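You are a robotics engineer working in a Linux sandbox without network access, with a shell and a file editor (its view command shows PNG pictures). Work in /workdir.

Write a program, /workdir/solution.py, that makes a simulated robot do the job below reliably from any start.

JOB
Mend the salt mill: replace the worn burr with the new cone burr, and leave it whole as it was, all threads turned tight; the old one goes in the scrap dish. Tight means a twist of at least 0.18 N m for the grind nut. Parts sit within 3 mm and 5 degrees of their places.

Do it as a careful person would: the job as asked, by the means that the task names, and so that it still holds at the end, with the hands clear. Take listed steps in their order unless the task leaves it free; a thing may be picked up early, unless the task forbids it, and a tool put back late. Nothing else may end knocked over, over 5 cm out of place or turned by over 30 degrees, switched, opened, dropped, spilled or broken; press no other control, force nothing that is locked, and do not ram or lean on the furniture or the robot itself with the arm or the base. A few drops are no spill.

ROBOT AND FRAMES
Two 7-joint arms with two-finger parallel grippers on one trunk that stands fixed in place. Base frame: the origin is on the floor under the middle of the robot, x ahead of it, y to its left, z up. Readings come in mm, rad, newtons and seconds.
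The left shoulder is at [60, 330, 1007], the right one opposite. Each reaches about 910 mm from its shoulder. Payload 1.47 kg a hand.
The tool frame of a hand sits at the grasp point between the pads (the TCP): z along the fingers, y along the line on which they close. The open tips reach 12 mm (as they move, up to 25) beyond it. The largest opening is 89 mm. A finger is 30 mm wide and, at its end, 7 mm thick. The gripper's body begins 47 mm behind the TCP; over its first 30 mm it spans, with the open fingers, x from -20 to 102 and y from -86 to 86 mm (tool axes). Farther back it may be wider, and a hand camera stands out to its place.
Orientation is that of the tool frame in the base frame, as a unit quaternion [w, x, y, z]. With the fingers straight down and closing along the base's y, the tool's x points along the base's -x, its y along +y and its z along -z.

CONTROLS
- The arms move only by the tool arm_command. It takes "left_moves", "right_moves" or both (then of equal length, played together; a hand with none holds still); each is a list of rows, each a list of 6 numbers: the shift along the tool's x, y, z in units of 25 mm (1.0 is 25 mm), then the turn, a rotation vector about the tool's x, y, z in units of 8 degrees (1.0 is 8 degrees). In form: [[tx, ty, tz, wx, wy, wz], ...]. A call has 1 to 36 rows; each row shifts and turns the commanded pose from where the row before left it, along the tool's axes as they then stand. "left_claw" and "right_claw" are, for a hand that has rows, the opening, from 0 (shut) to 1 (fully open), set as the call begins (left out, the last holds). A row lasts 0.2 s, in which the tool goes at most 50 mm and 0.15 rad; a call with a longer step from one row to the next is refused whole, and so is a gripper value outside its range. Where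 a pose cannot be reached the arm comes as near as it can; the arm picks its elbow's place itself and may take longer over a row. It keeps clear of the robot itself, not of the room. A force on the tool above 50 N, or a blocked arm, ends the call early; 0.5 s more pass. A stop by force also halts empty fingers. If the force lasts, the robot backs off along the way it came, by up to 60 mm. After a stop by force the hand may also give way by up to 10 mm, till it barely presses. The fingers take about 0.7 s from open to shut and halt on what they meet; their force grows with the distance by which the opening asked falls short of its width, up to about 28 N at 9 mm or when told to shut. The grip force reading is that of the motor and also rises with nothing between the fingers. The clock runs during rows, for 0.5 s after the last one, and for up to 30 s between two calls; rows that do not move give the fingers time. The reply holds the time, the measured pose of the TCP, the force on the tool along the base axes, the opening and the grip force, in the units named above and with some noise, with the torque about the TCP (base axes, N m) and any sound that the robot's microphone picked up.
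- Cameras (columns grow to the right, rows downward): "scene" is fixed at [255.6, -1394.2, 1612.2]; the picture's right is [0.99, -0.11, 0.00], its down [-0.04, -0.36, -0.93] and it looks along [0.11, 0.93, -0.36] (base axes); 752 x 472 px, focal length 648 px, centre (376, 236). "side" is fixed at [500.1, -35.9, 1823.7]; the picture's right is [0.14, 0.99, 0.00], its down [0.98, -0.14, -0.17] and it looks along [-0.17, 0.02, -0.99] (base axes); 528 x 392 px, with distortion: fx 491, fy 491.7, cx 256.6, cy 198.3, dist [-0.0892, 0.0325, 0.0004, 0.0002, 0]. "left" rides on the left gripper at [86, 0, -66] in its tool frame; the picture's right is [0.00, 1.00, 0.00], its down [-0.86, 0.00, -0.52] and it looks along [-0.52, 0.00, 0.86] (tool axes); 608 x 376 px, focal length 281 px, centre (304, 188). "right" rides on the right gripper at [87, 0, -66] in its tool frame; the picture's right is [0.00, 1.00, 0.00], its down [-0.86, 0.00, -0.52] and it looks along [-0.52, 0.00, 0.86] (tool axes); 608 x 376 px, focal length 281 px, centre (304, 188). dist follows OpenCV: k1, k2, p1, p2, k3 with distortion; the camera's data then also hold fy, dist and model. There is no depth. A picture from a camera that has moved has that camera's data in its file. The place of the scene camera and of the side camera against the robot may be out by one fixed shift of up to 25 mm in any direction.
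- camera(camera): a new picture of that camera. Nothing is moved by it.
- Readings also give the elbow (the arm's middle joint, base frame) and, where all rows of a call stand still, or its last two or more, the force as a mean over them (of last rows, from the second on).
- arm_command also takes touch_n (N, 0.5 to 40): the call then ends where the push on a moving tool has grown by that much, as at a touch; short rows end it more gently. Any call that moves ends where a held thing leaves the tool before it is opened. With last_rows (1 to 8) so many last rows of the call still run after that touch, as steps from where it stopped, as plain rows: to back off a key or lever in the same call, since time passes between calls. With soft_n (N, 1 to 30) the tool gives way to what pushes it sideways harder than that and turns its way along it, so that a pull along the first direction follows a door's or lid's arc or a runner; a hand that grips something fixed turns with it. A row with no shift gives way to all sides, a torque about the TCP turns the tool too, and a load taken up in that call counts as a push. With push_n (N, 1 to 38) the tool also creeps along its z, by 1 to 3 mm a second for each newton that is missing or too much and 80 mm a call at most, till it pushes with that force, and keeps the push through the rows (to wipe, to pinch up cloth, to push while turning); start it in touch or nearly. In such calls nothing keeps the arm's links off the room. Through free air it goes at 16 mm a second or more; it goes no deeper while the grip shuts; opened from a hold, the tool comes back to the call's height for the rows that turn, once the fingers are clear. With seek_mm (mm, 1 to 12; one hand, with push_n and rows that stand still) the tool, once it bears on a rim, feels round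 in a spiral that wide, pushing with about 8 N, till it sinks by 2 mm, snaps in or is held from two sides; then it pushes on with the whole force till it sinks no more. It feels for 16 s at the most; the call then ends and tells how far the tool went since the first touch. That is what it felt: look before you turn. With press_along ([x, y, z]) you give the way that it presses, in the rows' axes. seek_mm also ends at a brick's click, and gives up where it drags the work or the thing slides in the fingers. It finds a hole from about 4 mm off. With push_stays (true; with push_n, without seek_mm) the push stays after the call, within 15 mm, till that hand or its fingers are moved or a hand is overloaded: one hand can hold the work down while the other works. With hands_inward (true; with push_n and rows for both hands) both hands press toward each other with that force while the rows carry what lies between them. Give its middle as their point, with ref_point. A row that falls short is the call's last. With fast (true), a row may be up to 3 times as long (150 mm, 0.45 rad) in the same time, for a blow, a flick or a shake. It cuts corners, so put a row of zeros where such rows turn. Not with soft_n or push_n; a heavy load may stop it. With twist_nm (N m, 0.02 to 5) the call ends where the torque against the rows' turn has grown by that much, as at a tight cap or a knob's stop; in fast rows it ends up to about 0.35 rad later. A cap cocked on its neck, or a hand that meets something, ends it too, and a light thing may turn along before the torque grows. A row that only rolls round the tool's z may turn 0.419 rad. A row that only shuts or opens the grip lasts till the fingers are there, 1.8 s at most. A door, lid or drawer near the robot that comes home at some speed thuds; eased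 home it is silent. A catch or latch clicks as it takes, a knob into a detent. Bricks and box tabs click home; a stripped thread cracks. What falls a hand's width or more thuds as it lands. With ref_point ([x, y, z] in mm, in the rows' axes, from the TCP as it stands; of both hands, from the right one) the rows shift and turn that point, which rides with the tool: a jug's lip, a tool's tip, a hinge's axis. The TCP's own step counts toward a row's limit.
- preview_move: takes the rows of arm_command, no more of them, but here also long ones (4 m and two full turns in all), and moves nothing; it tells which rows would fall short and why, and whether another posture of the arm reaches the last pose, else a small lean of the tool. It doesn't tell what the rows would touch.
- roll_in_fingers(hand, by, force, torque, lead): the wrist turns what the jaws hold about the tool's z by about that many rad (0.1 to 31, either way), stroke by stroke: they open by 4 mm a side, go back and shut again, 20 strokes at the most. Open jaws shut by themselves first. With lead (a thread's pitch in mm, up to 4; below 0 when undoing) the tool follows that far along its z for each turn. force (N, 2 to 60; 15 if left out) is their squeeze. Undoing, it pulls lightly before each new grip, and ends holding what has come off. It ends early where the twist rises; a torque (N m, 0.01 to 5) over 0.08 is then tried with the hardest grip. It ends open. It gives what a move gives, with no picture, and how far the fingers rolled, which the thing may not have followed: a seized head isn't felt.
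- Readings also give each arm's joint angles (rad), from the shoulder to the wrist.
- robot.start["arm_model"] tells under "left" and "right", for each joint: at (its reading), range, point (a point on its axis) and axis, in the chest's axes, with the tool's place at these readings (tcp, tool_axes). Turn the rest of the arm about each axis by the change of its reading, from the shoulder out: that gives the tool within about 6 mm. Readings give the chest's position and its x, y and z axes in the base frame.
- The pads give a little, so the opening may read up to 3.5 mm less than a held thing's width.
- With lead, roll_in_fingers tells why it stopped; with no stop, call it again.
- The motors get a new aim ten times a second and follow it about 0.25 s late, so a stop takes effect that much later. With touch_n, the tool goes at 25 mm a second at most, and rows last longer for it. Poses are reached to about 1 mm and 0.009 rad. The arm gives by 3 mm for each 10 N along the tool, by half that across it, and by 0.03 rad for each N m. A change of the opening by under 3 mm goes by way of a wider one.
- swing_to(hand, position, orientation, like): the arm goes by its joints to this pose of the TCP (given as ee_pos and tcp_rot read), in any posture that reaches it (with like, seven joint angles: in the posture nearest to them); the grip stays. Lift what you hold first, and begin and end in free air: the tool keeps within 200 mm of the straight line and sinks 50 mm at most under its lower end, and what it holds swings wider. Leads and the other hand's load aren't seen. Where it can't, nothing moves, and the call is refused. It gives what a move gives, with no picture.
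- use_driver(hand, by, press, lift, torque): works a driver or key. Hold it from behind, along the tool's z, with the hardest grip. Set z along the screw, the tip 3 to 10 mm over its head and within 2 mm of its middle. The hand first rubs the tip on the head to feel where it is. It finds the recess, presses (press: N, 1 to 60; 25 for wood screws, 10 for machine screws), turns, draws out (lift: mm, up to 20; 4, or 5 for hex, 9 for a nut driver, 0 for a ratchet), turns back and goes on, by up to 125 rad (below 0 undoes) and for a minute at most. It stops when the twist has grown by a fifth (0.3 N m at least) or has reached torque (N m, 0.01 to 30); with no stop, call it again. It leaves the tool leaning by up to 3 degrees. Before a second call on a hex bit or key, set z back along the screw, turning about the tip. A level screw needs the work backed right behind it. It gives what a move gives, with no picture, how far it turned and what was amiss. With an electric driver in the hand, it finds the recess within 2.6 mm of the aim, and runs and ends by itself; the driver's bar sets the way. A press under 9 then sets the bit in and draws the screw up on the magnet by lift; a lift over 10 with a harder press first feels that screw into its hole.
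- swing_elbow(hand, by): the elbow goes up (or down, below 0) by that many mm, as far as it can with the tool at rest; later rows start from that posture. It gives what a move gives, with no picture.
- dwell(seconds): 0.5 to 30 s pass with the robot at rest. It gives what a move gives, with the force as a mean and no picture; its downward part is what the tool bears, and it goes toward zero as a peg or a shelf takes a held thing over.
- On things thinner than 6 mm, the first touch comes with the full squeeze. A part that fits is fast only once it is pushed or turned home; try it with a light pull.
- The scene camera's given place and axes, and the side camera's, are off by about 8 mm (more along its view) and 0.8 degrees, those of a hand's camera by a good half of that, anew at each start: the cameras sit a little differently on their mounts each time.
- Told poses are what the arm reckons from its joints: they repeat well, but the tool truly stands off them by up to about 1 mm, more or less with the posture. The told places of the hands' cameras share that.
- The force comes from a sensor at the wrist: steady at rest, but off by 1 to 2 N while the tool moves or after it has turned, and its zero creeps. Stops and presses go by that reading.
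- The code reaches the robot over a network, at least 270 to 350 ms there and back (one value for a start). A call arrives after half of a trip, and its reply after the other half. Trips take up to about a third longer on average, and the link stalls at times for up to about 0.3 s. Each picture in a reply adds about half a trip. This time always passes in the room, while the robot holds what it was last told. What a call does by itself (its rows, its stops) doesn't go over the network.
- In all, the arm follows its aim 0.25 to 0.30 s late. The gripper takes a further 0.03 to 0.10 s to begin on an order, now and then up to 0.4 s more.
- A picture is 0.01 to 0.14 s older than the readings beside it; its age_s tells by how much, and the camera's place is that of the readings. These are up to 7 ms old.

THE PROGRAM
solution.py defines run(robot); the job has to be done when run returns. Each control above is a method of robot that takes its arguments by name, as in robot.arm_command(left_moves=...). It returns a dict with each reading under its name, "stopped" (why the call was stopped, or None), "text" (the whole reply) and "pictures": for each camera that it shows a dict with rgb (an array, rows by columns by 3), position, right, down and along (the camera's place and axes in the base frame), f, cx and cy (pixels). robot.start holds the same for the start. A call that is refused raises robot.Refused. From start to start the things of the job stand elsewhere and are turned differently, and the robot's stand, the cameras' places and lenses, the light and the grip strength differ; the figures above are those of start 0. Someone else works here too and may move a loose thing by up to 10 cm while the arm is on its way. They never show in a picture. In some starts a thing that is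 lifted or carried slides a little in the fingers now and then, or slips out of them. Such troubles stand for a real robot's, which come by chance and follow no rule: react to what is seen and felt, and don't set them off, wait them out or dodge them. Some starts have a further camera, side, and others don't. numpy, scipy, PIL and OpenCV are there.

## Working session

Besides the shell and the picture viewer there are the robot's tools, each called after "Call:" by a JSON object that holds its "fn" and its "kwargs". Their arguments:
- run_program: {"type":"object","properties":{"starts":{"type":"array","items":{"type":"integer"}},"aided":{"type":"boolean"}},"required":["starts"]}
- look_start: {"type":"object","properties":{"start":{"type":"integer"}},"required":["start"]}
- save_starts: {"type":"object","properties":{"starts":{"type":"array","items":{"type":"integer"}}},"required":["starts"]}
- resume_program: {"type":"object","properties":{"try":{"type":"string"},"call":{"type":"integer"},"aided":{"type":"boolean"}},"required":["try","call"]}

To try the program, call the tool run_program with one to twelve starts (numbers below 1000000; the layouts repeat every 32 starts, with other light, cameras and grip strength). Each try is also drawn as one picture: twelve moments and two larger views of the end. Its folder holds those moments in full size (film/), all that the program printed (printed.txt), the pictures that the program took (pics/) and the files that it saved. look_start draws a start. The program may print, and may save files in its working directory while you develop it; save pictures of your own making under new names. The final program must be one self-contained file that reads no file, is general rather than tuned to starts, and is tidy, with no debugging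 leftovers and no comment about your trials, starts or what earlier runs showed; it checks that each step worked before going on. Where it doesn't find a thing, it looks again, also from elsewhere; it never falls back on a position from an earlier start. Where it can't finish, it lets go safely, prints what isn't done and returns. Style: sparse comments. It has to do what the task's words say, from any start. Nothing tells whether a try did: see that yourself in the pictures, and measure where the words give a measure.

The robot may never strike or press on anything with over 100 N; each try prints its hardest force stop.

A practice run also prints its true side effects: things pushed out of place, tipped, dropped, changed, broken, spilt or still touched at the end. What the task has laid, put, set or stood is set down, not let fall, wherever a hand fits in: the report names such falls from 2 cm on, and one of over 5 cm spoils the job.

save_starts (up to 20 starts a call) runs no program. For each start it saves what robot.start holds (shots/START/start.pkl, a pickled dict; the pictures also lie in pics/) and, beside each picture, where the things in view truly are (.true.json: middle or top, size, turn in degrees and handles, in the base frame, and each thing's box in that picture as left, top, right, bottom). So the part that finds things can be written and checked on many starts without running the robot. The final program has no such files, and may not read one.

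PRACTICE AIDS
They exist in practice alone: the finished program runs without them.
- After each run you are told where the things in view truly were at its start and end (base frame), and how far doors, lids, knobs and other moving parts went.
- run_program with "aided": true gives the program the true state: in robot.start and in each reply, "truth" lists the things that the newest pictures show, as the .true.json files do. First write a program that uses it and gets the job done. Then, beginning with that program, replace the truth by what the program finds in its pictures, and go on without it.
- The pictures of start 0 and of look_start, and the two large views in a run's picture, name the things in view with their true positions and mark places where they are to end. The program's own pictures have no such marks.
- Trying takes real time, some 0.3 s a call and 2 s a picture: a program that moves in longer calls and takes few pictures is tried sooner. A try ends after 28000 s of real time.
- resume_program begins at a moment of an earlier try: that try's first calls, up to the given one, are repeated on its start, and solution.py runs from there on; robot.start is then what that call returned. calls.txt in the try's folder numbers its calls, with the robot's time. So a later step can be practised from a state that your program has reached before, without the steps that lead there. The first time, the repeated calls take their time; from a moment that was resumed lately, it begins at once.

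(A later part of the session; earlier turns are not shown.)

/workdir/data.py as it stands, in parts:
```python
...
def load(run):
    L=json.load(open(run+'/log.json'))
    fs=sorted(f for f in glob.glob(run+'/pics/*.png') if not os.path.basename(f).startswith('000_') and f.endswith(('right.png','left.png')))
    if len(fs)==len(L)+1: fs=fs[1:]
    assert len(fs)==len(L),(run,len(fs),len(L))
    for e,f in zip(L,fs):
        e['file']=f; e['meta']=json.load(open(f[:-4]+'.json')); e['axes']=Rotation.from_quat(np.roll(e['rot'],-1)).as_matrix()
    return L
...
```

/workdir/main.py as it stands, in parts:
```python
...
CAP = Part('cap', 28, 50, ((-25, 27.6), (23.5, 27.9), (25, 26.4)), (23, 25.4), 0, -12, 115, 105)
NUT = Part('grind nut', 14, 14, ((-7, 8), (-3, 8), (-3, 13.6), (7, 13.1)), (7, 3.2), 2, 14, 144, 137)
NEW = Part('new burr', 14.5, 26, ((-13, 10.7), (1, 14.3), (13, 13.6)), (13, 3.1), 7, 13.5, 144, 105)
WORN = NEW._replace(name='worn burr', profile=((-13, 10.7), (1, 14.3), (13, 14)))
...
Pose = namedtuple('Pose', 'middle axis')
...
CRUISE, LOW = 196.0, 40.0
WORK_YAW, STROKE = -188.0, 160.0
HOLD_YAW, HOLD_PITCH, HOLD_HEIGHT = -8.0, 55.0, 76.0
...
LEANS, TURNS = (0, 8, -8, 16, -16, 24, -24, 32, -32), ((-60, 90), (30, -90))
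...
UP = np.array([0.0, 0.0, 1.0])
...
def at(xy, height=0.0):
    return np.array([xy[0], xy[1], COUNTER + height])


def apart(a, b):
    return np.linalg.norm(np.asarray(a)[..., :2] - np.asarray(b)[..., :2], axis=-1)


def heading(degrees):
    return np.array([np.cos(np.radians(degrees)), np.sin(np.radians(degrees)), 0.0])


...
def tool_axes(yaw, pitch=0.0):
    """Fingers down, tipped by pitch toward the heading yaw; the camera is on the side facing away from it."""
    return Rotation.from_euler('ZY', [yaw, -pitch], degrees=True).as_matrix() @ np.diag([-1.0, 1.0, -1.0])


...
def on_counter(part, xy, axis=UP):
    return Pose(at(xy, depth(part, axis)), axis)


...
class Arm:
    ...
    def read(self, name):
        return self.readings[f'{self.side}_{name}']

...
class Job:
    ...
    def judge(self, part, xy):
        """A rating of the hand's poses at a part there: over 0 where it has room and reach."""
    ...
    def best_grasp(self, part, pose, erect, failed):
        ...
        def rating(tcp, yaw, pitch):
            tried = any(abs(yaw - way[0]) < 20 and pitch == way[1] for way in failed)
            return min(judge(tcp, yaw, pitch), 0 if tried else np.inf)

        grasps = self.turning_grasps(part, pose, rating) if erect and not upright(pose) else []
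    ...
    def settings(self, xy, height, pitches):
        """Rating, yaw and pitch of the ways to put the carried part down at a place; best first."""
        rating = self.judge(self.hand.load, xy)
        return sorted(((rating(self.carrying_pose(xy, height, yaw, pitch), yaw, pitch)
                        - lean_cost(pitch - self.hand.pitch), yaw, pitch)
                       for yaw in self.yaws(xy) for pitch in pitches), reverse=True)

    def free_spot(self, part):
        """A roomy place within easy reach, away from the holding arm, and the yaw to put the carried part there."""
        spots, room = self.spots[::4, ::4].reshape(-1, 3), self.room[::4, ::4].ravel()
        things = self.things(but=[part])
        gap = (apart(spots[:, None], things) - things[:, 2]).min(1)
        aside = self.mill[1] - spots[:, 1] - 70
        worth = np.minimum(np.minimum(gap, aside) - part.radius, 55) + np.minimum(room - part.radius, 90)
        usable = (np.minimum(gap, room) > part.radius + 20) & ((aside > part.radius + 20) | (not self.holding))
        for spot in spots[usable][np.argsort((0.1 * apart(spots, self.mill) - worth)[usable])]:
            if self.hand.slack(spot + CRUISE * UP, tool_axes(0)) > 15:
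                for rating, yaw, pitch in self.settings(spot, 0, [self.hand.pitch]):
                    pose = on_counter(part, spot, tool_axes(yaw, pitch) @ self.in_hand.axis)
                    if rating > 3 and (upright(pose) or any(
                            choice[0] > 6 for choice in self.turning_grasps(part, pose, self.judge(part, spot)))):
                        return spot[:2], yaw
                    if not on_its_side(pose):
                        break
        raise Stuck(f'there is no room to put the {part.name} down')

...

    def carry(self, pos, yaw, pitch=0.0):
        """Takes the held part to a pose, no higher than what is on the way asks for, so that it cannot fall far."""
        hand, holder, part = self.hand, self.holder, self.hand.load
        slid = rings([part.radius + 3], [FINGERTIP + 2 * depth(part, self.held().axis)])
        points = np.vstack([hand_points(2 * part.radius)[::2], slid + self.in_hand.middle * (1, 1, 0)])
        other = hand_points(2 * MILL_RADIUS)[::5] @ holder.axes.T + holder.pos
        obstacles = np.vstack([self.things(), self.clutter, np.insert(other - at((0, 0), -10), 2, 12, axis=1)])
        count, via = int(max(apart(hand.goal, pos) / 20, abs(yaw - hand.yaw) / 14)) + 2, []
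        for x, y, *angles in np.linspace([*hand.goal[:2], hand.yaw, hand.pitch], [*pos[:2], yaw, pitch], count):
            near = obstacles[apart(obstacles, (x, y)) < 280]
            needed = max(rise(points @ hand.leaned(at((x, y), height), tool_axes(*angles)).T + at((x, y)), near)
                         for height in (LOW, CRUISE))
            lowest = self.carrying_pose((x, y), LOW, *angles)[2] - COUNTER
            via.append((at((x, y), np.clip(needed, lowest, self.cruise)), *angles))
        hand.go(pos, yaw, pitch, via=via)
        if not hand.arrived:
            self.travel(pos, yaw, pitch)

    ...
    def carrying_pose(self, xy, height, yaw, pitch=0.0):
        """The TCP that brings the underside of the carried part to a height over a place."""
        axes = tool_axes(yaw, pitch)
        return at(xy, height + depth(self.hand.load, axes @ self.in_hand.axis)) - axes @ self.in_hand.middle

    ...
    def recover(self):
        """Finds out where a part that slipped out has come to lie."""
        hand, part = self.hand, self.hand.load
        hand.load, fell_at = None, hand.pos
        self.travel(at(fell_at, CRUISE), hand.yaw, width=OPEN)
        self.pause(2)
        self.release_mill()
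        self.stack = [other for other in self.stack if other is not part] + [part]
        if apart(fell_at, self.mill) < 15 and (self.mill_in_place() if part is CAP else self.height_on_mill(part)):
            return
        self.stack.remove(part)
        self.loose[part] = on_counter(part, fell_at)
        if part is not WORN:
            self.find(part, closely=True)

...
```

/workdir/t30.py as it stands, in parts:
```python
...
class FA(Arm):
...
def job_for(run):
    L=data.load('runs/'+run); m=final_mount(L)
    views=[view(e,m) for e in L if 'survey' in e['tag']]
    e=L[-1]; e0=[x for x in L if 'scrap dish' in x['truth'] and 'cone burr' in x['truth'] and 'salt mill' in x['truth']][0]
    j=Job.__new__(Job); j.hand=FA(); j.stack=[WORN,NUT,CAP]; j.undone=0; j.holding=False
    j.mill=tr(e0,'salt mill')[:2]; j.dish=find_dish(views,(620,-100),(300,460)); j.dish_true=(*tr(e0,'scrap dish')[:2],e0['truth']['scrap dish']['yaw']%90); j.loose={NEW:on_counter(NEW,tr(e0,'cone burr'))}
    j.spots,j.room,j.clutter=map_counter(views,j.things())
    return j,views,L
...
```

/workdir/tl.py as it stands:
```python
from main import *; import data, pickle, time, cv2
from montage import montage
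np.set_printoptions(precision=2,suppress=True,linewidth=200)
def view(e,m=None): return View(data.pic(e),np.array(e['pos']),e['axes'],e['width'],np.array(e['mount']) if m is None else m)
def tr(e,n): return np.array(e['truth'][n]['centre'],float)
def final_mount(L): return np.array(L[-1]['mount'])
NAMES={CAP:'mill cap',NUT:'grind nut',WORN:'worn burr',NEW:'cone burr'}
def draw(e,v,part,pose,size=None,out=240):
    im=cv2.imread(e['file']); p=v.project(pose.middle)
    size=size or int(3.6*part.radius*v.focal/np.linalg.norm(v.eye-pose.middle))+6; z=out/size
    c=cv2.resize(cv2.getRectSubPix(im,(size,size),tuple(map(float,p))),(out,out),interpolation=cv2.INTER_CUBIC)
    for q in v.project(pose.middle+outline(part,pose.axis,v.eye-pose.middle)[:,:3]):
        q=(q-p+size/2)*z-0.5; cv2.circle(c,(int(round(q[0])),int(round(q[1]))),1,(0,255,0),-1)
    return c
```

```bash
cd /workdir && python - <<'E'
s=open('main.py').read()
def sub(old,new):
    global s
    assert s.count(old)==1,old
    s=s.replace(old,new)
sub('''if apart(fell_at, self.mill) < 15 and''','''if apart(fell_at, self.mill) < 50 and''')
sub('''    def carry(self, pos, yaw, pitch=0.0):
''','''    def track(self, end):
        """The way to a place, bowed to one side where that keeps a part that slips out on the bare counter."""
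        hand, things, down = self.hand, self.things(), tool_axes(0)
        way, t = (end - hand.goal)[:2], np.linspace(0, 1, 40)[:, None]

        def risk(track):
            gap = (apart(track[:, None], things) - things[:, 2]).min(1) - hand.load.radius
            room = ndimage.map_coordinates(self.room, (track - self.spots[0, 0, :2]).T / 5, order=1)
            slack = [hand.slack(at(xy, CRUISE), down) for xy in track]
            by_holder = self.holding * (min(hand.goal[0], end[0]) - track[:, 0])
            danger = 1 + (0.2, 0.1, 0.1, 1) @ np.maximum([25 - gap, 70 - room, np.negative(slack), by_holder], 0)
            return (danger[1:] + danger[:-1]) @ apart(track[1:], track[:-1])
        return min((hand.goal[:2] + t * way + bow * t * (1 - t) * way[::-1] * (1, -1)
                    for bow in np.arange(-2, 2.1, 0.25)), key=risk)

    def carry(self, pos, yaw, pitch=0.0):
''')
sub('''        count, via = int(max(apart(hand.goal, pos) / 20, abs(yaw - hand.yaw) / 14)) + 2, []
        for x, y, *angles in np.linspace([*hand.goal[:2], hand.yaw, hand.pitch], [*pos[:2], yaw, pitch], count):
''','''        track, via = self.track(pos), []
        lengths = np.r_[0, np.cumsum(apart(track[1:], track[:-1]))]
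        count = int(max(lengths[-1] / 20, abs(yaw - hand.yaw) / 14)) + 2
        for length, *angles in np.linspace([0, hand.yaw, hand.pitch], [lengths[-1], yaw, pitch], count):
            x, y = (np.interp(length, lengths, column) for column in track.T)
''')
sub('''        worth = np.minimum(np.minimum(gap, aside) - part.radius, 55) + np.minimum(room - part.radius, 90)
''','''        # The cap leaves the nearer place to the nut, so that neither is carried over the other.
        spare = aside - 85 * (part is CAP and self.holding)
        worth = np.minimum(np.minimum(gap, spare) - part.radius, 55) + np.minimum(room - part.radius, 90)
''')
sub('''            return min(judge(tcp, yaw, pitch), 0 if tried else np.inf)
''','''            return min(judge(tcp, yaw, pitch), 0) - 10 if tried else judge(tcp, yaw, pitch)
''')
open('main.py','w').write(s)
E
awk 'length>120' main.py | wc -l; cat t30.py | head -50
cat > t42.py <<'E'
from t30 import *
import time,sys
ims=[]
for run in sys.argv[1:]:
    j,views,L=job_for(run)
    class H:
        pos=at(j.mill,HOLD_HEIGHT)-8*heading(HOLD_YAW); axes=tool_axes(HOLD_YAW,HOLD_PITCH)
    class H2:
        pos=at((330,380),260); axes=tool_axes(0)
    h=j.hand; Z=0.6
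    im=cv2.cvtColor(cv2.resize(np.clip(60+j.room*2.2,0,255).astype(np.uint8)*(j.room>0),None,fx=5*Z,fy=5*Z),cv2.COLOR_GRAY2BGR)
    P=lambda p:(int((p[1]-j.spots[0,0,1])*Z),int((p[0]-j.spots[0,0,0])*Z))
    def circ():
        for x,y,r,_ in j.things(): cv2.circle(im,P((x,y)),int(r*Z),(0,0,0),1)
    def go(pos,yaw,pitch,via=()):
        cv2.polylines(im,[np.array([P(p) for p,*_ in via])],False,{CAP:(255,0,0),NUT:(0,160,0),WORN:(0,0,255),NEW:(255,0,255)}[h.load],1); circ()
    h.go=go; FA.arrived=True; FA.axes=tool_axes(WORK_YAW); cpu=0
    for part,holder,z,inz in ((CAP,H,178,13),(NUT,H,169,21),(WORN,H2,180,26.5)):
        j.holder=holder; j.holding=holder is H; j.stack.remove(part); h.load=part; h.goal=at(j.mill,z); h.yaw=WORK_YAW; h.pitch=0; j.in_hand=Pose(inz*UP,-UP)
        xy,yaw=j.free_spot(part) if part is not WORN else (j.dish[:2],j.settings(j.dish,20,LEANS)[0][1]); t1=time.process_time()
        j.carry(j.carrying_pose(xy,LOW,yaw),yaw); cpu=max(cpu,time.process_time()-t1)
        if part is not WORN: j.loose[part]=on_counter(part,xy)
    for part,inz in ((NEW,26.5),(NUT,21),(CAP,13)):
        p=j.loose.pop(part); h.load=part; h.goal=p.middle+inz*UP; j.in_hand=Pose(inz*UP,-UP); j.carry(at(j.mill,j.cruise),WORK_YAW); j.stack.append(part)
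    cv2.putText(im,run+f' {cpu:.2f}',(70,85),0,0.5,(0,255,255),1); ims.append(im[65:330,65:])
while len(ims)%3: ims.append(0*ims[0])
cv2.imwrite('/tmp/tr.png',np.vstack([np.hstack(ims[i:i+3]) for i in range(0,len(ims),3)]))
E
time python t42.py 055_start{64,66,67,69,71,74,77,79,94,95} 054_start{120,115,114,121}
```

```text
0
from tl import *
import sys,json,glob
class FA(Arm):
    def __init__(s):
        st=pickle.load(open('shots/6/start.pkl','rb'))
        class R: start=st
        Arm.__init__(s,R,'right',dict(st))
def job_for(run):
    L=data.load('runs/'+run); m=final_mount(L)
    views=[view(e,m) for e in L if 'survey' in e['tag']]
    e=L[-1]; e0=[x for x in L if 'scrap dish' in x['truth'] and 'cone burr' in x['truth'] and 'salt mill' in x['truth']][0]
    j=Job.__new__(Job); j.hand=FA(); j.stack=[WORN,NUT,CAP]; j.undone=0; j.holding=False
    j.mill=tr(e0,'salt mill')[:2]; j.dish=find_dish(views,(620,-100),(300,460)); j.dish_true=(*tr(e0,'scrap dish')[:2],e0['truth']['scrap dish']['yaw']%90); j.loose={NEW:on_counter(NEW,tr(e0,'cone burr'))}
    j.spots,j.room,j.clutter=map_counter(views,j.things())
    return j,views,L
if __name__=='__main__':
    ims=[]
    for run in sys.argv[1:]:
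        j,views,L=job_for(run)
        im=np.zeros(j.room.shape+(3,),np.uint8); im[...,1]=np.where(j.room>0,60+np.minimum(j.room,100),0)
        for i in range(0,j.room.shape[0]):
            for k in range(0,j.room.shape[1]):
                p=j.spots[i,k]
                if j.hand.slack(at(p,CRUISE),tool_axes(0))<0: im[i,k,0]=70
                if j.hand.slack(at(p,CRUISE),tool_axes(j.hand.bearing(p),24))<0: im[i,k,0]=160
        im=cv2.resize(im,None,fx=2,fy=2,interpolation=cv2.INTER_NEAREST)
        px=lambda x,y:(int((y-j.spots[0,0,1])/2.5),int((x-j.spots[0,0,0])/2.5))
        for x,y,r,h in j.clutter: cv2.circle(im,px(x,y),2,(0,0,255) if h>170 else (0,160,255),-1)
        for x,y,r,h in j.things(): cv2.circle(im,px(x,y),int(r/2.5),(255,255,255),1)
        im=cv2.flip(im,-1); cv2.putText(im,run,(5,275),0,0.5,(255,255,255)); ims.append(im)
    cv2.imwrite('v/maps.png',np.vstack([np.hstack(ims[i:i+3]) for i in range(0,len(ims),3)]))
real	0m56.703s
user	0m54.084s
sys	0m1.125s
```

View /tmp/tr.png

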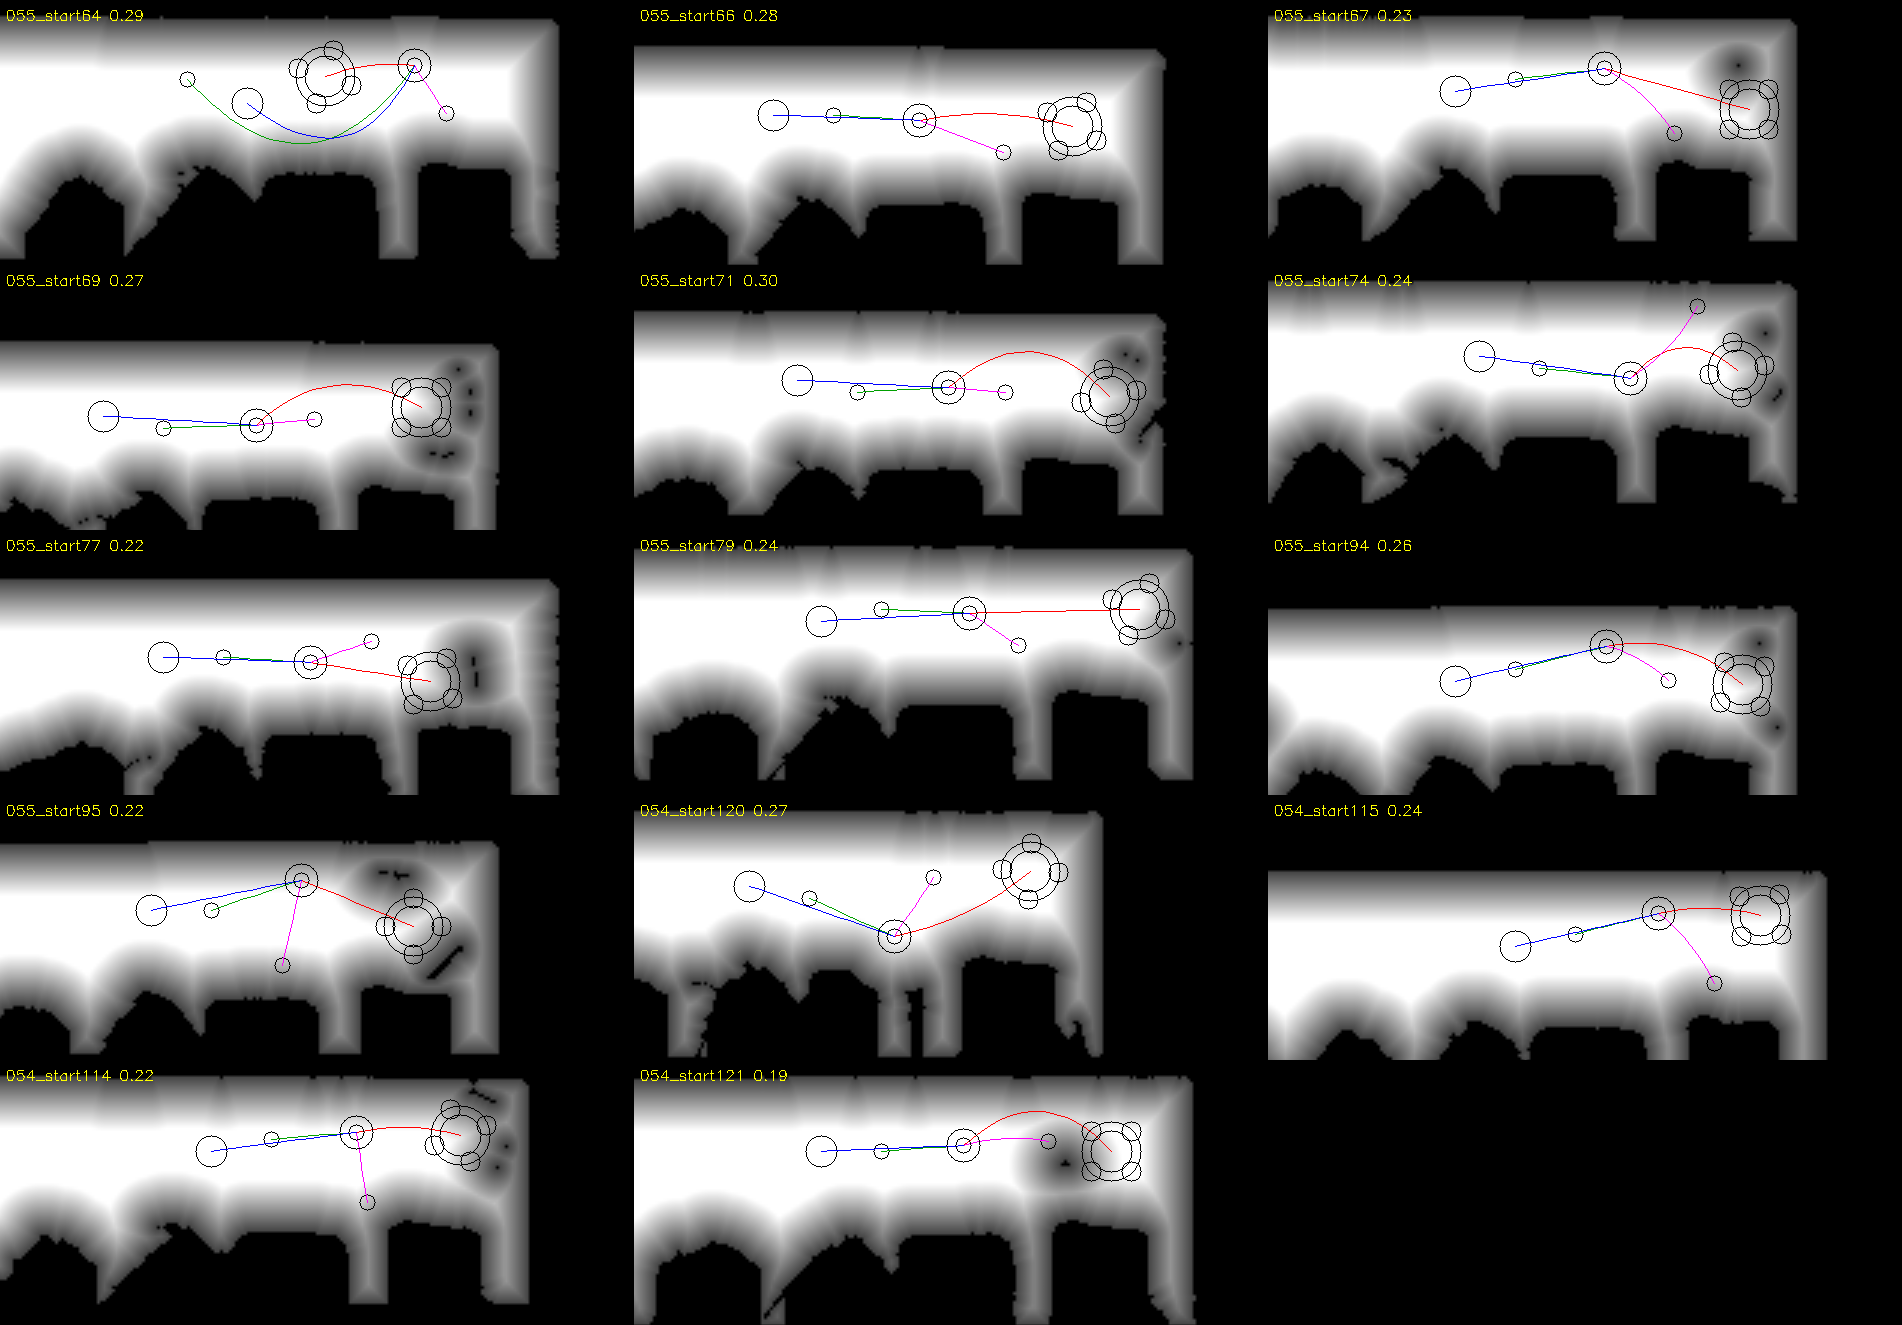

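```bash
cd /workdir && cp main.py main_v11.py && cat main.py dev.py slip.py > solution.py
```

```text
(no output)
```

Call:
{"fn": "run_program", "kwargs": {"starts": [64,67,69,71,77,95,68,72,76,88], "aided": true}}

```text
start 64: the program ran to its end; ended at 843 s after 451 calls; force stops 0; side effects: none; picture: runs/056_start64/film.png
truly, at the start (base frame, mm): salt mill middle [488.0, 19.0, 962.0], turned -90.0 degrees; cone burr middle [568.0, 72.0, 903.0], turned -152.0 degrees; mill cap middle [488.0, 19.0, 1020.0], turned -90.0 degrees; scrap top [506.0, -131.0, 894.0], turned 116.0 degrees; scrap dish middle [506.0, -131.0, 900.0], turned 116.0 degrees
truly, at the end (base frame, mm): salt mill middle [487.0, 16.0, 962.0], turned -89.0 degrees; cone burr middle [487.0, 16.0, 1008.0], turned -168.0 degrees; grind nut middle [487.0, 16.0, 1028.0], turned -52.0 degrees; mill cap middle [650.0, -295.0, 915.0], turned 167.0 degrees; worn burr middle [505.0, -131.0, 907.0], turned -86.0 degrees; scrap top [506.0, -131.0, 894.0], turned 116.0 degrees; scrap dish middle [506.0, -131.0, 900.0], turned 116.0 degrees; cereal bowl middle [740.0, -330.0, 921.0], turned -90.0 degrees; kitchen scale tare button middle [704.0, -195.0, 909.0], slid to -0.0 (shut 0.0, open 2.0)
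truly, parts that move: kettle switch turns from 0 (shut) to 14 (open) degrees: 0 at the start, 0 to 0 on the way, 0 at the end; kettle lid turns from 0 (shut) to 82 (open) degrees: -0 at the start, -0 to -0 on the way, -0 at the end; kitchen scale tare button slides from 0 (shut) to 2 (open) mm: -0 at the start, -0 to -0 on the way, -0 at the end; cutlery drawer slides from 0 (shut) to 420 (open) mm: 0 at the start, 0 to 0 on the way, 0 at the end; store cupboard door turns from 0 (shut) to 100 (open) degrees: 0 at the start, 0 to 0 on the way, 0 at the end; cloth drawer slides from 0 (shut) to 420 (open) mm: 0 at the start, 0 to 0 on the way, 0 at the end
Stopped: the cap was not found on the counter. Not done: put the cap back.
gri62/171 gri20/150 cap114/235

start 67: the program ran to its end; ended at 791 s after 428 calls; force stops 0; side effects: none; picture: runs/056_start67/film.png
truly, at the start (base frame, mm): salt mill middle [493.0, -111.0, 962.0], turned -133.0 degrees; cone burr middle [600.0, 5.0, 903.0], turned 177.0 degrees; mill cap middle [493.0, -111.0, 1020.0], turned -133.0 degrees; scrap top [560.0, 130.0, 894.0], turned -90.0 degrees; scrap dish middle [560.0, 130.0, 900.0], turned -90.0 degrees
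truly, at the end (base frame, mm): salt mill middle [491.0, -110.0, 962.0], turned -132.0 degrees; cone burr middle [491.0, -110.0, 1008.0], turned 177.0 degrees; mill cap middle [491.0, -110.0, 1020.0], turned -131.0 degrees; worn burr middle [561.0, 131.0, 907.0], turned -131.0 degrees; scrap top [560.0, 130.0, 894.0], turned -90.0 degrees; kitchen scale tare button middle [704.0, -245.0, 909.0], slid to -0.0 (shut 0.0, open 2.0); scrap dish middle [560.0, 130.0, 900.0], turned -90.0 degrees; cereal bowl middle [740.0, -380.0, 921.0], turned -90.0 degrees
truly, parts that move: kettle switch turns from 0 (shut) to 14 (open) degrees: 0 at the start, 0 to 0 on the way, 0 at the end; kettle lid turns from 0 (shut) to 82 (open) degrees: -0 at the start, -0 to -0 on the way, -0 at the end; kitchen scale tare button slides from 0 (shut) to 2 (open) mm: -0 at the start, -0 to -0 on the way, -0 at the end; cutlery drawer slides from 0 (shut) to 420 (open) mm: 0 at the start, 0 to 0 on the way, 0 at the end; cloth drawer slides from 0 (shut) to 420 (open) mm: 0 at the start, 0 to 0 on the way, 0 at the end; store cupboard door turns from 0 (shut) to 100 (open) degrees: 0 at the start, 0 to 0 on the way, 0 at the end
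The mill is mended.
cap166/0 gri117/84 cap85/117

start 69: the program ran to its end; ended at 584 s after 275 calls; force stops 0; side effects: sm worn broken; sm worn was dropped, not set down; picture: runs/056_start69/film.png
truly, at the start (base frame, mm): salt mill middle [645.0, -245.0, 962.0], turned -29.0 degrees; cone burr middle [635.0, -148.0, 903.0], turned 179.0 degrees; mill cap middle [645.0, -245.0, 1020.0], turned -29.0 degrees; scrap top [616.0, 30.0, 894.0], turned -91.0 degrees; scrap dish middle [616.0, 30.0, 900.0], turned -91.0 degrees
truly, at the end (base frame, mm): salt mill middle [644.0, -246.0, 962.0], turned -28.0 degrees; cone burr middle [635.0, -148.0, 903.0], turned 179.0 degrees; grind nut middle [643.0, -331.0, 897.0], turned 60.0 degrees; mill cap middle [630.0, -501.0, 915.0], turned -27.0 degrees; worn burr middle [8205.0, -7804.0, -60011.0], turned 160.0 degrees; scrap top [616.0, 30.0, 894.0], turned -91.0 degrees
truly, parts that move: kitchen scale tare button slides from 0 (shut) to 2 (open) mm: -0 at the start, -0 to -0 on the way, -0 at the end; kettle switch turns from 0 (shut) to 14 (open) degrees: 0 at the start, 0 to 0 on the way, 0 at the end; kettle lid turns from 0 (shut) to 82 (open) degrees: -0 at the start, -0 to -0 on the way, -0 at the end; cutlery drawer slides from 0 (shut) to 420 (open) mm: 0 at the start, 0 to 0 on the way, 0 at the end; cloth drawer slides from 0 (shut) to 420 (open) mm: 0 at the start, 0 to 0 on the way, 0 at the end
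Stopped: the worn burr was not found on the counter. Not done: put the worn burr in the scrap dish; fit the new burr; set the grind nut on; tighten the grind nut; put the cap back.
gri175/19 wor165/0

start 71: the program ran to its end; ended at 1827 s after 953 calls; force stops 0; side effects: none; picture: runs/056_start71/film.png
truly, at the start (base frame, mm): salt mill middle [583.0, -148.0, 962.0], turned -131.0 degrees; cone burr middle [590.0, -53.0, 903.0], turned 34.0 degrees; mill cap middle [583.0, -148.0, 1020.0], turned -131.0 degrees; scrap top [596.0, 119.0, 894.0], turned -123.0 degrees; scrap dish middle [596.0, 119.0, 900.0], turned -123.0 degrees
truly, at the end (base frame, mm): salt mill middle [584.0, -146.0, 962.0], turned -132.0 degrees; cone burr middle [584.0, -146.0, 1008.0], turned -57.0 degrees; mill cap middle [584.0, -146.0, 1020.0], turned -131.0 degrees; worn burr middle [598.0, 120.0, 908.0], turned 14.0 degrees; scrap top [596.0, 119.0, 894.0], turned -123.0 degrees
truly, parts that move: kettle switch turns from 0 (shut) to 14 (open) degrees: 0 at the start, 0 to 0 on the way, 0 at the end; kitchen scale tare button slides from 0 (shut) to 2 (open) mm: -0 at the start, -0 to -0 on the way, -0 at the end; kettle lid turns from 0 (shut) to 82 (open) degrees: -0 at the start, -0 to -0 on the way, -0 at the end; cutlery drawer slides from 0 (shut) to 420 (open) mm: 0 at the start, 0 to 0 on the way, 0 at the end; store cupboard door turns from 0 (shut) to 100 (open) degrees: 0 at the start, 0 to 0 on the way, 0 at the end; cloth drawer slides from 0 (shut) to 420 (open) mm: 0 at the start, 0 to 0 on the way, 0 at the end
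The mill is mended.
cap94/147 gri159/0 wor78/95 new54/91 gri147/59

start 77: the program ran to its end; ended at 1012 s after 532 calls; force stops 0; side effects: none; picture: runs/056_start77/film.png
truly, at the start (base frame, mm): salt mill middle [599.0, -155.0, 962.0], turned -107.0 degrees; cone burr middle [564.0, -52.0, 903.0], turned 138.0 degrees; mill cap middle [599.0, -155.0, 1020.0], turned -107.0 degrees; scrap top [631.0, 46.0, 894.0], turned -82.0 degrees
truly, at the end (base frame, mm): salt mill middle [599.0, -155.0, 962.0], turned -109.0 degrees; cone burr middle [599.0, -155.0, 1008.0], turned -99.0 degrees; mill cap middle [599.0, -155.0, 1020.0], turned -107.0 degrees; worn burr middle [657.0, 50.0, 908.0], turned -90.0 degrees; scrap top [632.0, 46.0, 894.0], turned -82.0 degrees
truly, parts that move: kettle switch turns from 0 (shut) to 14 (open) degrees: 0 at the start, 0 to 0 on the way, 0 at the end; kitchen scale tare button slides from 0 (shut) to 2 (open) mm: -0 at the start, -0 to -0 on the way, -0 at the end; kettle lid turns from 0 (shut) to 82 (open) degrees: -0 at the start, -0 to -0 on the way, -0 at the end; cutlery drawer slides from 0 (shut) to 420 (open) mm: 0 at the start, 0 to 0 on the way, 0 at the end; cloth drawer slides from 0 (shut) to 420 (open) mm: 0 at the start, 0 to 0 on the way, 0 at the end; store cupboard door turns from 0 (shut) to 100 (open) degrees: 0 at the start, 0 to 0 on the way, 0 at the end
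The mill is mended.
gri166/56 wor40/203 new95/85 gri106/77

start 95: the program ran to its end; ended at 861 s after 439 calls; force stops 0; side effects: none; picture: runs/056_start95/film.png
truly, at the start (base frame, mm): salt mill middle [520.0, -169.0, 962.0], turned -97.0 degrees; cone burr middle [662.0, -201.0, 903.0], turned -93.0 degrees; mill cap middle [520.0, -169.0, 1020.0], turned -97.0 degrees; scrap top [600.0, 15.0, 894.0], turned 46.0 degrees; scrap dish middle [600.0, 15.0, 900.0], turned 46.0 degrees
truly, at the end (base frame, mm): salt mill middle [520.0, -167.0, 962.0], turned -95.0 degrees; cone burr middle [520.0, -167.0, 1008.0], turned 99.0 degrees; mill cap middle [520.0, -167.0, 1020.0], turned -92.0 degrees; worn burr middle [601.0, 15.0, 907.0], turned -96.0 degrees; scrap top [600.0, 15.0, 894.0], turned 46.0 degrees; kitchen scale tare button middle [754.0, -295.0, 909.0], slid to -0.0 (shut 0.0, open 2.0)
truly, parts that move: kettle switch turns from 0 (shut) to 14 (open) degrees: 0 at the start, 0 to 0 on the way, 0 at the end; kitchen scale tare button slides from 0 (shut) to 2 (open) mm: -0 at the start, -0 to -0 on the way, -0 at the end; kettle lid turns from 0 (shut) to 82 (open) degrees: -0 at the start, -0 to -0 on the way, -0 at the end; cutlery drawer slides from 0 (shut) to 420 (open) mm: 0 at the start, 0 to 0 on the way, 0 at the end; cloth drawer slides from 0 (shut) to 420 (open) mm: 0 at the start, 0 to 0 on the way, 0 at the end; store cupboard door turns from 0 (shut) to 100 (open) degrees: 0 at the start, 0 to 0 on the way, 0 at the end
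The mill is mended.
cap193/40

start 68: the program ran to its end; ended at 522 s after 225 calls; force stops 0; side effects: sm worn broken; sm worn was dropped, not set down; picture: runs/056_start68/film.png
truly, at the start (base frame, mm): salt mill middle [655.0, -146.0, 962.0], turned -60.0 degrees; cone burr middle [682.0, 64.0, 903.0], turned 164.0 degrees; mill cap middle [655.0, -146.0, 1020.0], turned -60.0 degrees; scrap top [597.0, 163.0, 894.0], turned -106.0 degrees
truly, at the end (base frame, mm): salt mill middle [655.0, -145.0, 962.0], turned -61.0 degrees; cone burr middle [682.0, 64.0, 903.0], turned 164.0 degrees; grind nut middle [651.0, -301.0, 897.0], turned -99.0 degrees; mill cap middle [650.0, -401.0, 915.0], turned -59.0 degrees; worn burr middle [8198.0, -7702.0, -60013.0], turned -99.0 degrees; scrap top [597.0, 163.0, 894.0], turned -106.0 degrees; scrap dish middle [597.0, 163.0, 900.0], turned -106.0 degrees
truly, parts that move: kitchen scale tare button slides from 0 (shut) to 2 (open) mm: -0 at the start, -0 to -0 on the way, -0 at the end; kettle switch turns from 0 (shut) to 14 (open) degrees: 0 at the start, 0 to 0 on the way, 0 at the end; kettle lid turns from 0 (shut) to 82 (open) degrees: -0 at the start, -0 to -0 on the way, -0 at the end; cutlery drawer slides from 0 (shut) to 420 (open) mm: 0 at the start, 0 to 0 on the way, 0 at the end; cloth drawer slides from 0 (shut) to 420 (open) mm: 0 at the start, 0 to 0 on the way, 0 at the end
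Stopped: the worn burr was not found on the counter. Not done: put the worn burr in the scrap dish; fit the new burr; set the grind nut on; tighten the grind nut; put the cap back.
wor165/38

start 72: the program ran to its end; ended at 763 s after 400 calls; force stops 0; side effects: none; picture: runs/056_start72/film.png
truly, at the start (base frame, mm): salt mill middle [555.0, -135.0, 962.0], turned -43.0 degrees; cone burr middle [639.0, -191.0, 903.0], turned 140.0 degrees; mill cap middle [555.0, -135.0, 1020.0], turned -43.0 degrees; scrap top [591.0, 43.0, 894.0], turned 110.0 degrees; scrap dish middle [591.0, 43.0, 900.0], turned 110.0 degrees
truly, at the end (base frame, mm): salt mill middle [554.0, -135.0, 962.0], turned -42.0 degrees; cone burr middle [555.0, -135.0, 1008.0], turned -152.0 degrees; mill cap middle [554.0, -135.0, 1020.0], turned -44.0 degrees; worn burr middle [591.0, 43.0, 907.0], turned -146.0 degrees; scrap top [591.0, 43.0, 894.0], turned 110.0 degrees; kitchen scale tare button middle [754.0, -295.0, 909.0], slid to -0.0 (shut 0.0, open 2.0)
truly, parts that move: kettle switch turns from 0 (shut) to 14 (open) degrees: 0 at the start, 0 to 0 on the way, 0 at the end; kitchen scale tare button slides from 0 (shut) to 2 (open) mm: -0 at the start, -0 to -0 on the way, -0 at the end; kettle lid turns from 0 (shut) to 82 (open) degrees: -0 at the start, -0 to -0 on the way, -0 at the end; cutlery drawer slides from 0 (shut) to 420 (open) mm: 0 at the start, 0 to 0 on the way, 0 at the end; store cupboard door turns from 0 (shut) to 100 (open) degrees: 0 at the start, 0 to 0 on the way, 0 at the end; cloth drawer slides from 0 (shut) to 420 (open) mm: 0 at the start, 0 to 0 on the way, 0 at the end
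The mill is mended.
cap64/170 wor166/37

start 76: the program ran to its end; ended at 1267 s after 647 calls; force stops 0; side effects: none; picture: runs/056_start76/film.png
truly, at the start (base frame, mm): salt mill middle [542.0, -132.0, 962.0], turned -28.0 degrees; cone burr middle [536.0, -210.0, 903.0], turned 27.0 degrees; mill cap middle [542.0, -132.0, 1020.0], turned -28.0 degrees; scrap top [594.0, -7.0, 894.0], turned -119.0 degrees; scrap dish middle [594.0, -7.0, 900.0], turned -119.0 degrees
truly, at the end (base frame, mm): salt mill middle [541.0, -132.0, 962.0], turned -28.0 degrees; cone burr middle [541.0, -132.0, 1008.0], turned 88.0 degrees; mill cap middle [548.0, -137.0, 1026.0], turned 3.0 degrees; worn burr middle [593.0, -2.0, 907.0], turned -27.0 degrees; scrap top [594.0, -7.0, 894.0], turned -119.0 degrees; kitchen scale tare button middle [754.0, -345.0, 909.0], slid to -0.0 (shut 0.0, open 2.0)
truly, parts that move: kettle switch turns from 0 (shut) to 14 (open) degrees: 0 at the start, 0 to 0 on the way, 0 at the end; kitchen scale tare button slides from 0 (shut) to 2 (open) mm: -0 at the start, -0 to -0 on the way, -0 at the end; kettle lid turns from 0 (shut) to 82 (open) degrees: -0 at the start, -0 to -0 on the way, -0 at the end; store cupboard door turns from 0 (shut) to 100 (open) degrees: 0 at the start, 0 to 0 on the way, 0 at the end; cutlery drawer slides from 0 (shut) to 420 (open) mm: 0 at the start, 0 to 0 on the way, 0 at the end; cloth drawer slides from 0 (shut) to 420 (open) mm: 0 at the start, 0 to 0 on the way, 0 at the end
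Stopped: the cap was not found on the counter. Not done: put the cap back.
cap145/88 new160/54 cap193/8

start 88: the program ran to its end; ended at 913 s after 475 calls; force stops 0; side effects: none; picture: runs/056_start88/film.png
truly, at the start (base frame, mm): salt mill middle [614.0, -239.0, 962.0], turned -166.0 degrees; cone burr middle [516.0, -172.0, 903.0], turned -97.0 degrees; mill cap middle [614.0, -239.0, 1020.0], turned -166.0 degrees; scrap top [506.0, -12.0, 894.0], turned 133.0 degrees; scrap dish middle [506.0, -12.0, 900.0], turned 133.0 degrees
truly, at the end (base frame, mm): salt mill middle [613.0, -239.0, 962.0], turned -166.0 degrees; cone burr middle [614.0, -239.0, 1008.0], turned -116.0 degrees; mill cap middle [613.0, -239.0, 1020.0], turned -165.0 degrees; worn burr middle [523.0, -37.0, 907.0], turned -170.0 degrees; scrap top [506.0, -12.0, 894.0], turned 133.0 degrees; kitchen scale tare button middle [704.0, -345.0, 909.0], slid to -0.0 (shut 0.0, open 2.0); cereal bowl middle [740.0, -480.0, 921.0], turned -90.0 degrees; scrap dish middle [506.0, -12.0, 900.0], turned 133.0 degrees
truly, parts that move: kettle switch turns from 0 (shut) to 14 (open) degrees: 0 at the start, 0 to 0 on the way, 0 at the end; kettle lid turns from 0 (shut) to 82 (open) degrees: -0 at the start, -0 to -0 on the way, -0 at the end; kitchen scale tare button slides from 0 (shut) to 2 (open) mm: -0 at the start, -0 to -0 on the way, -0 at the end; cutlery drawer slides from 0 (shut) to 420 (open) mm: 0 at the start, 0 to 0 on the way, 0 at the end; cloth drawer slides from 0 (shut) to 420 (open) mm: 0 at the start, 0 to 0 on the way, 0 at the end; store cupboard door turns from 0 (shut) to 100 (open) degrees: 0 at the start, 0 to 0 on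 the way, 0 at the end
The mill is mended.
cap166/1 gri177/77 wor40/213
```

```bash
cd /workdir && cp main.py solution.py; for s in 64 69 68 76; do echo == $s; grep -E "DROP|SLID|MOVED|examine|recognise|heard" runs/056_start$s/dev.txt | tac | awk '{print} /DROP/{exit}' | tac | head -9 | cut -c1-150; done
```

```text
== 64
[736] DROP cap h 114 from mill 235 call 403
[736] SLID mill cap [ 0.  -0.4 13. ] [ 96.8 104.4 153.8] tilt 180 tcp [604.3, -159.0, 1067.8]
[746]     recognise 261 0.1 cap [ 613.2 -175.9  917.9] [ 0.3 -0.9  0. ] err [-36.8 119.1] (180, 167.0)
[746]   examine [ 604.3 -159. ] cap None true [ 650. -295.  915.] (180, 167.0)
[758]     recognise 262 0.26 cap [497.8  45.3 917.9] [ 1.  -0.2  0. ] err [-152.2  340.3] (180, 167.0)
[758]   examine [510.  55.] cap None true [ 650. -295.  915.] (180, 167.0)
[809]     recognise 261 0.13 cap [457.4 -73.7 915. ] [0. 0. 1.] err [-192.6  221.3] (180, 167.0)
[809]   examine [475. -70.] cap None true [ 650. -295.  915.] (180, 167.0)
== 69
[332] DROP worn burr h 165 from mill 0 call 164
[332] SLID worn burr [ 1.  -0.4 25.9] [-184.1  -20.3  255. ] tilt 6 tcp [619.0, -217.0, 1095.1]
[332] heard thud
[333] MOVED worn burr [439.0, -174.0, 840.0] [8205.0, -7804.0, -60011.0] tilt 146
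[333] heard crash
[356]     recognise 260 0.22 worn burr [ 641.  -212.3  903.9] [ 0.7 -0.6  0.3] err [-7564.   7591.7] (146, 160.0)
[356]   examine [ 619. -217.] worn burr None true [  8205.  -7804. -60011.] (146, 160.0)
[367]     recognise 259 0.19 worn burr [570.5 -18.9 903.9] [-0.9 -0.2  0.3] err [-7634.5  7785.1] (146, 160.0)
[367]   examine [590. -40.] worn burr None true [  8205.  -7804. -60011.] (146, 160.0)
== 68
[288] DROP worn burr h 165 from mill 38 call 132
[288] SLID worn burr [ 0.   0.5 26.9] [-377.    91.7  744.4] tilt 8 tcp [617.0, -87.5, 1064.4]
[288] heard thud
[289] MOVED worn burr [273.0, -133.0, 300.0] [8198.0, -7702.0, -60013.0] tilt 180
[289] heard crash
[308]     recognise 270 0.3 worn burr [633.9 -94.7 904.3] [-1.   0.3  0. ] err [-7564.1  7607.3] (180, -99.0)
[308]   examine [617.  -87.5] worn burr None true [  8198.  -7702. -60013.] (180, -99.0)
[321]     recognise 297 0.29 worn burr [666.7  58.6 903.9] [-0.3 -0.9  0.3] err [-7531.3  7760.6] (180, -99.0)
[321]   examine [660.  75.] worn burr None true [  8198.  -7702. -60013.] (180, -99.0)
== 76
[1156] DROP cap h 193 from mill 8 call 600
[1156] SLID mill cap [-0.2  0.3 13.2] [ 7.2  4.9 96.3] tilt 16 tcp [541.6, -130.6, 1122.3]
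[1156] heard thud
[1166]     recognise 265 0.22 cap [ 538.7 -111.9  917.9] [ 0.9 -0.4  0. ] err [-9.3 25.1] (16, 3.0)
[1166]   examine [ 541.6 -130.6] cap None true [ 548. -137. 1026.] (16, 3.0)
[1179]     recognise 265 0.26 cap [569.8 -86.7 917.9] [-0.9  0.3  0. ] err [21.8 50.3] (16, 3.0)
[1179]   examine [555. -75.] cap None true [ 548. -137. 1026.] (16, 3.0)
[1190]     recognise 265 0.18 cap [522.7  32.9 917.9] [ 0.9 -0.5  0. ] err [-25.3 169.9] (16, 3.0)
[1190]   examine [530.  20.] cap None true [ 548. -137. 1026.] (16, 3.0)
```

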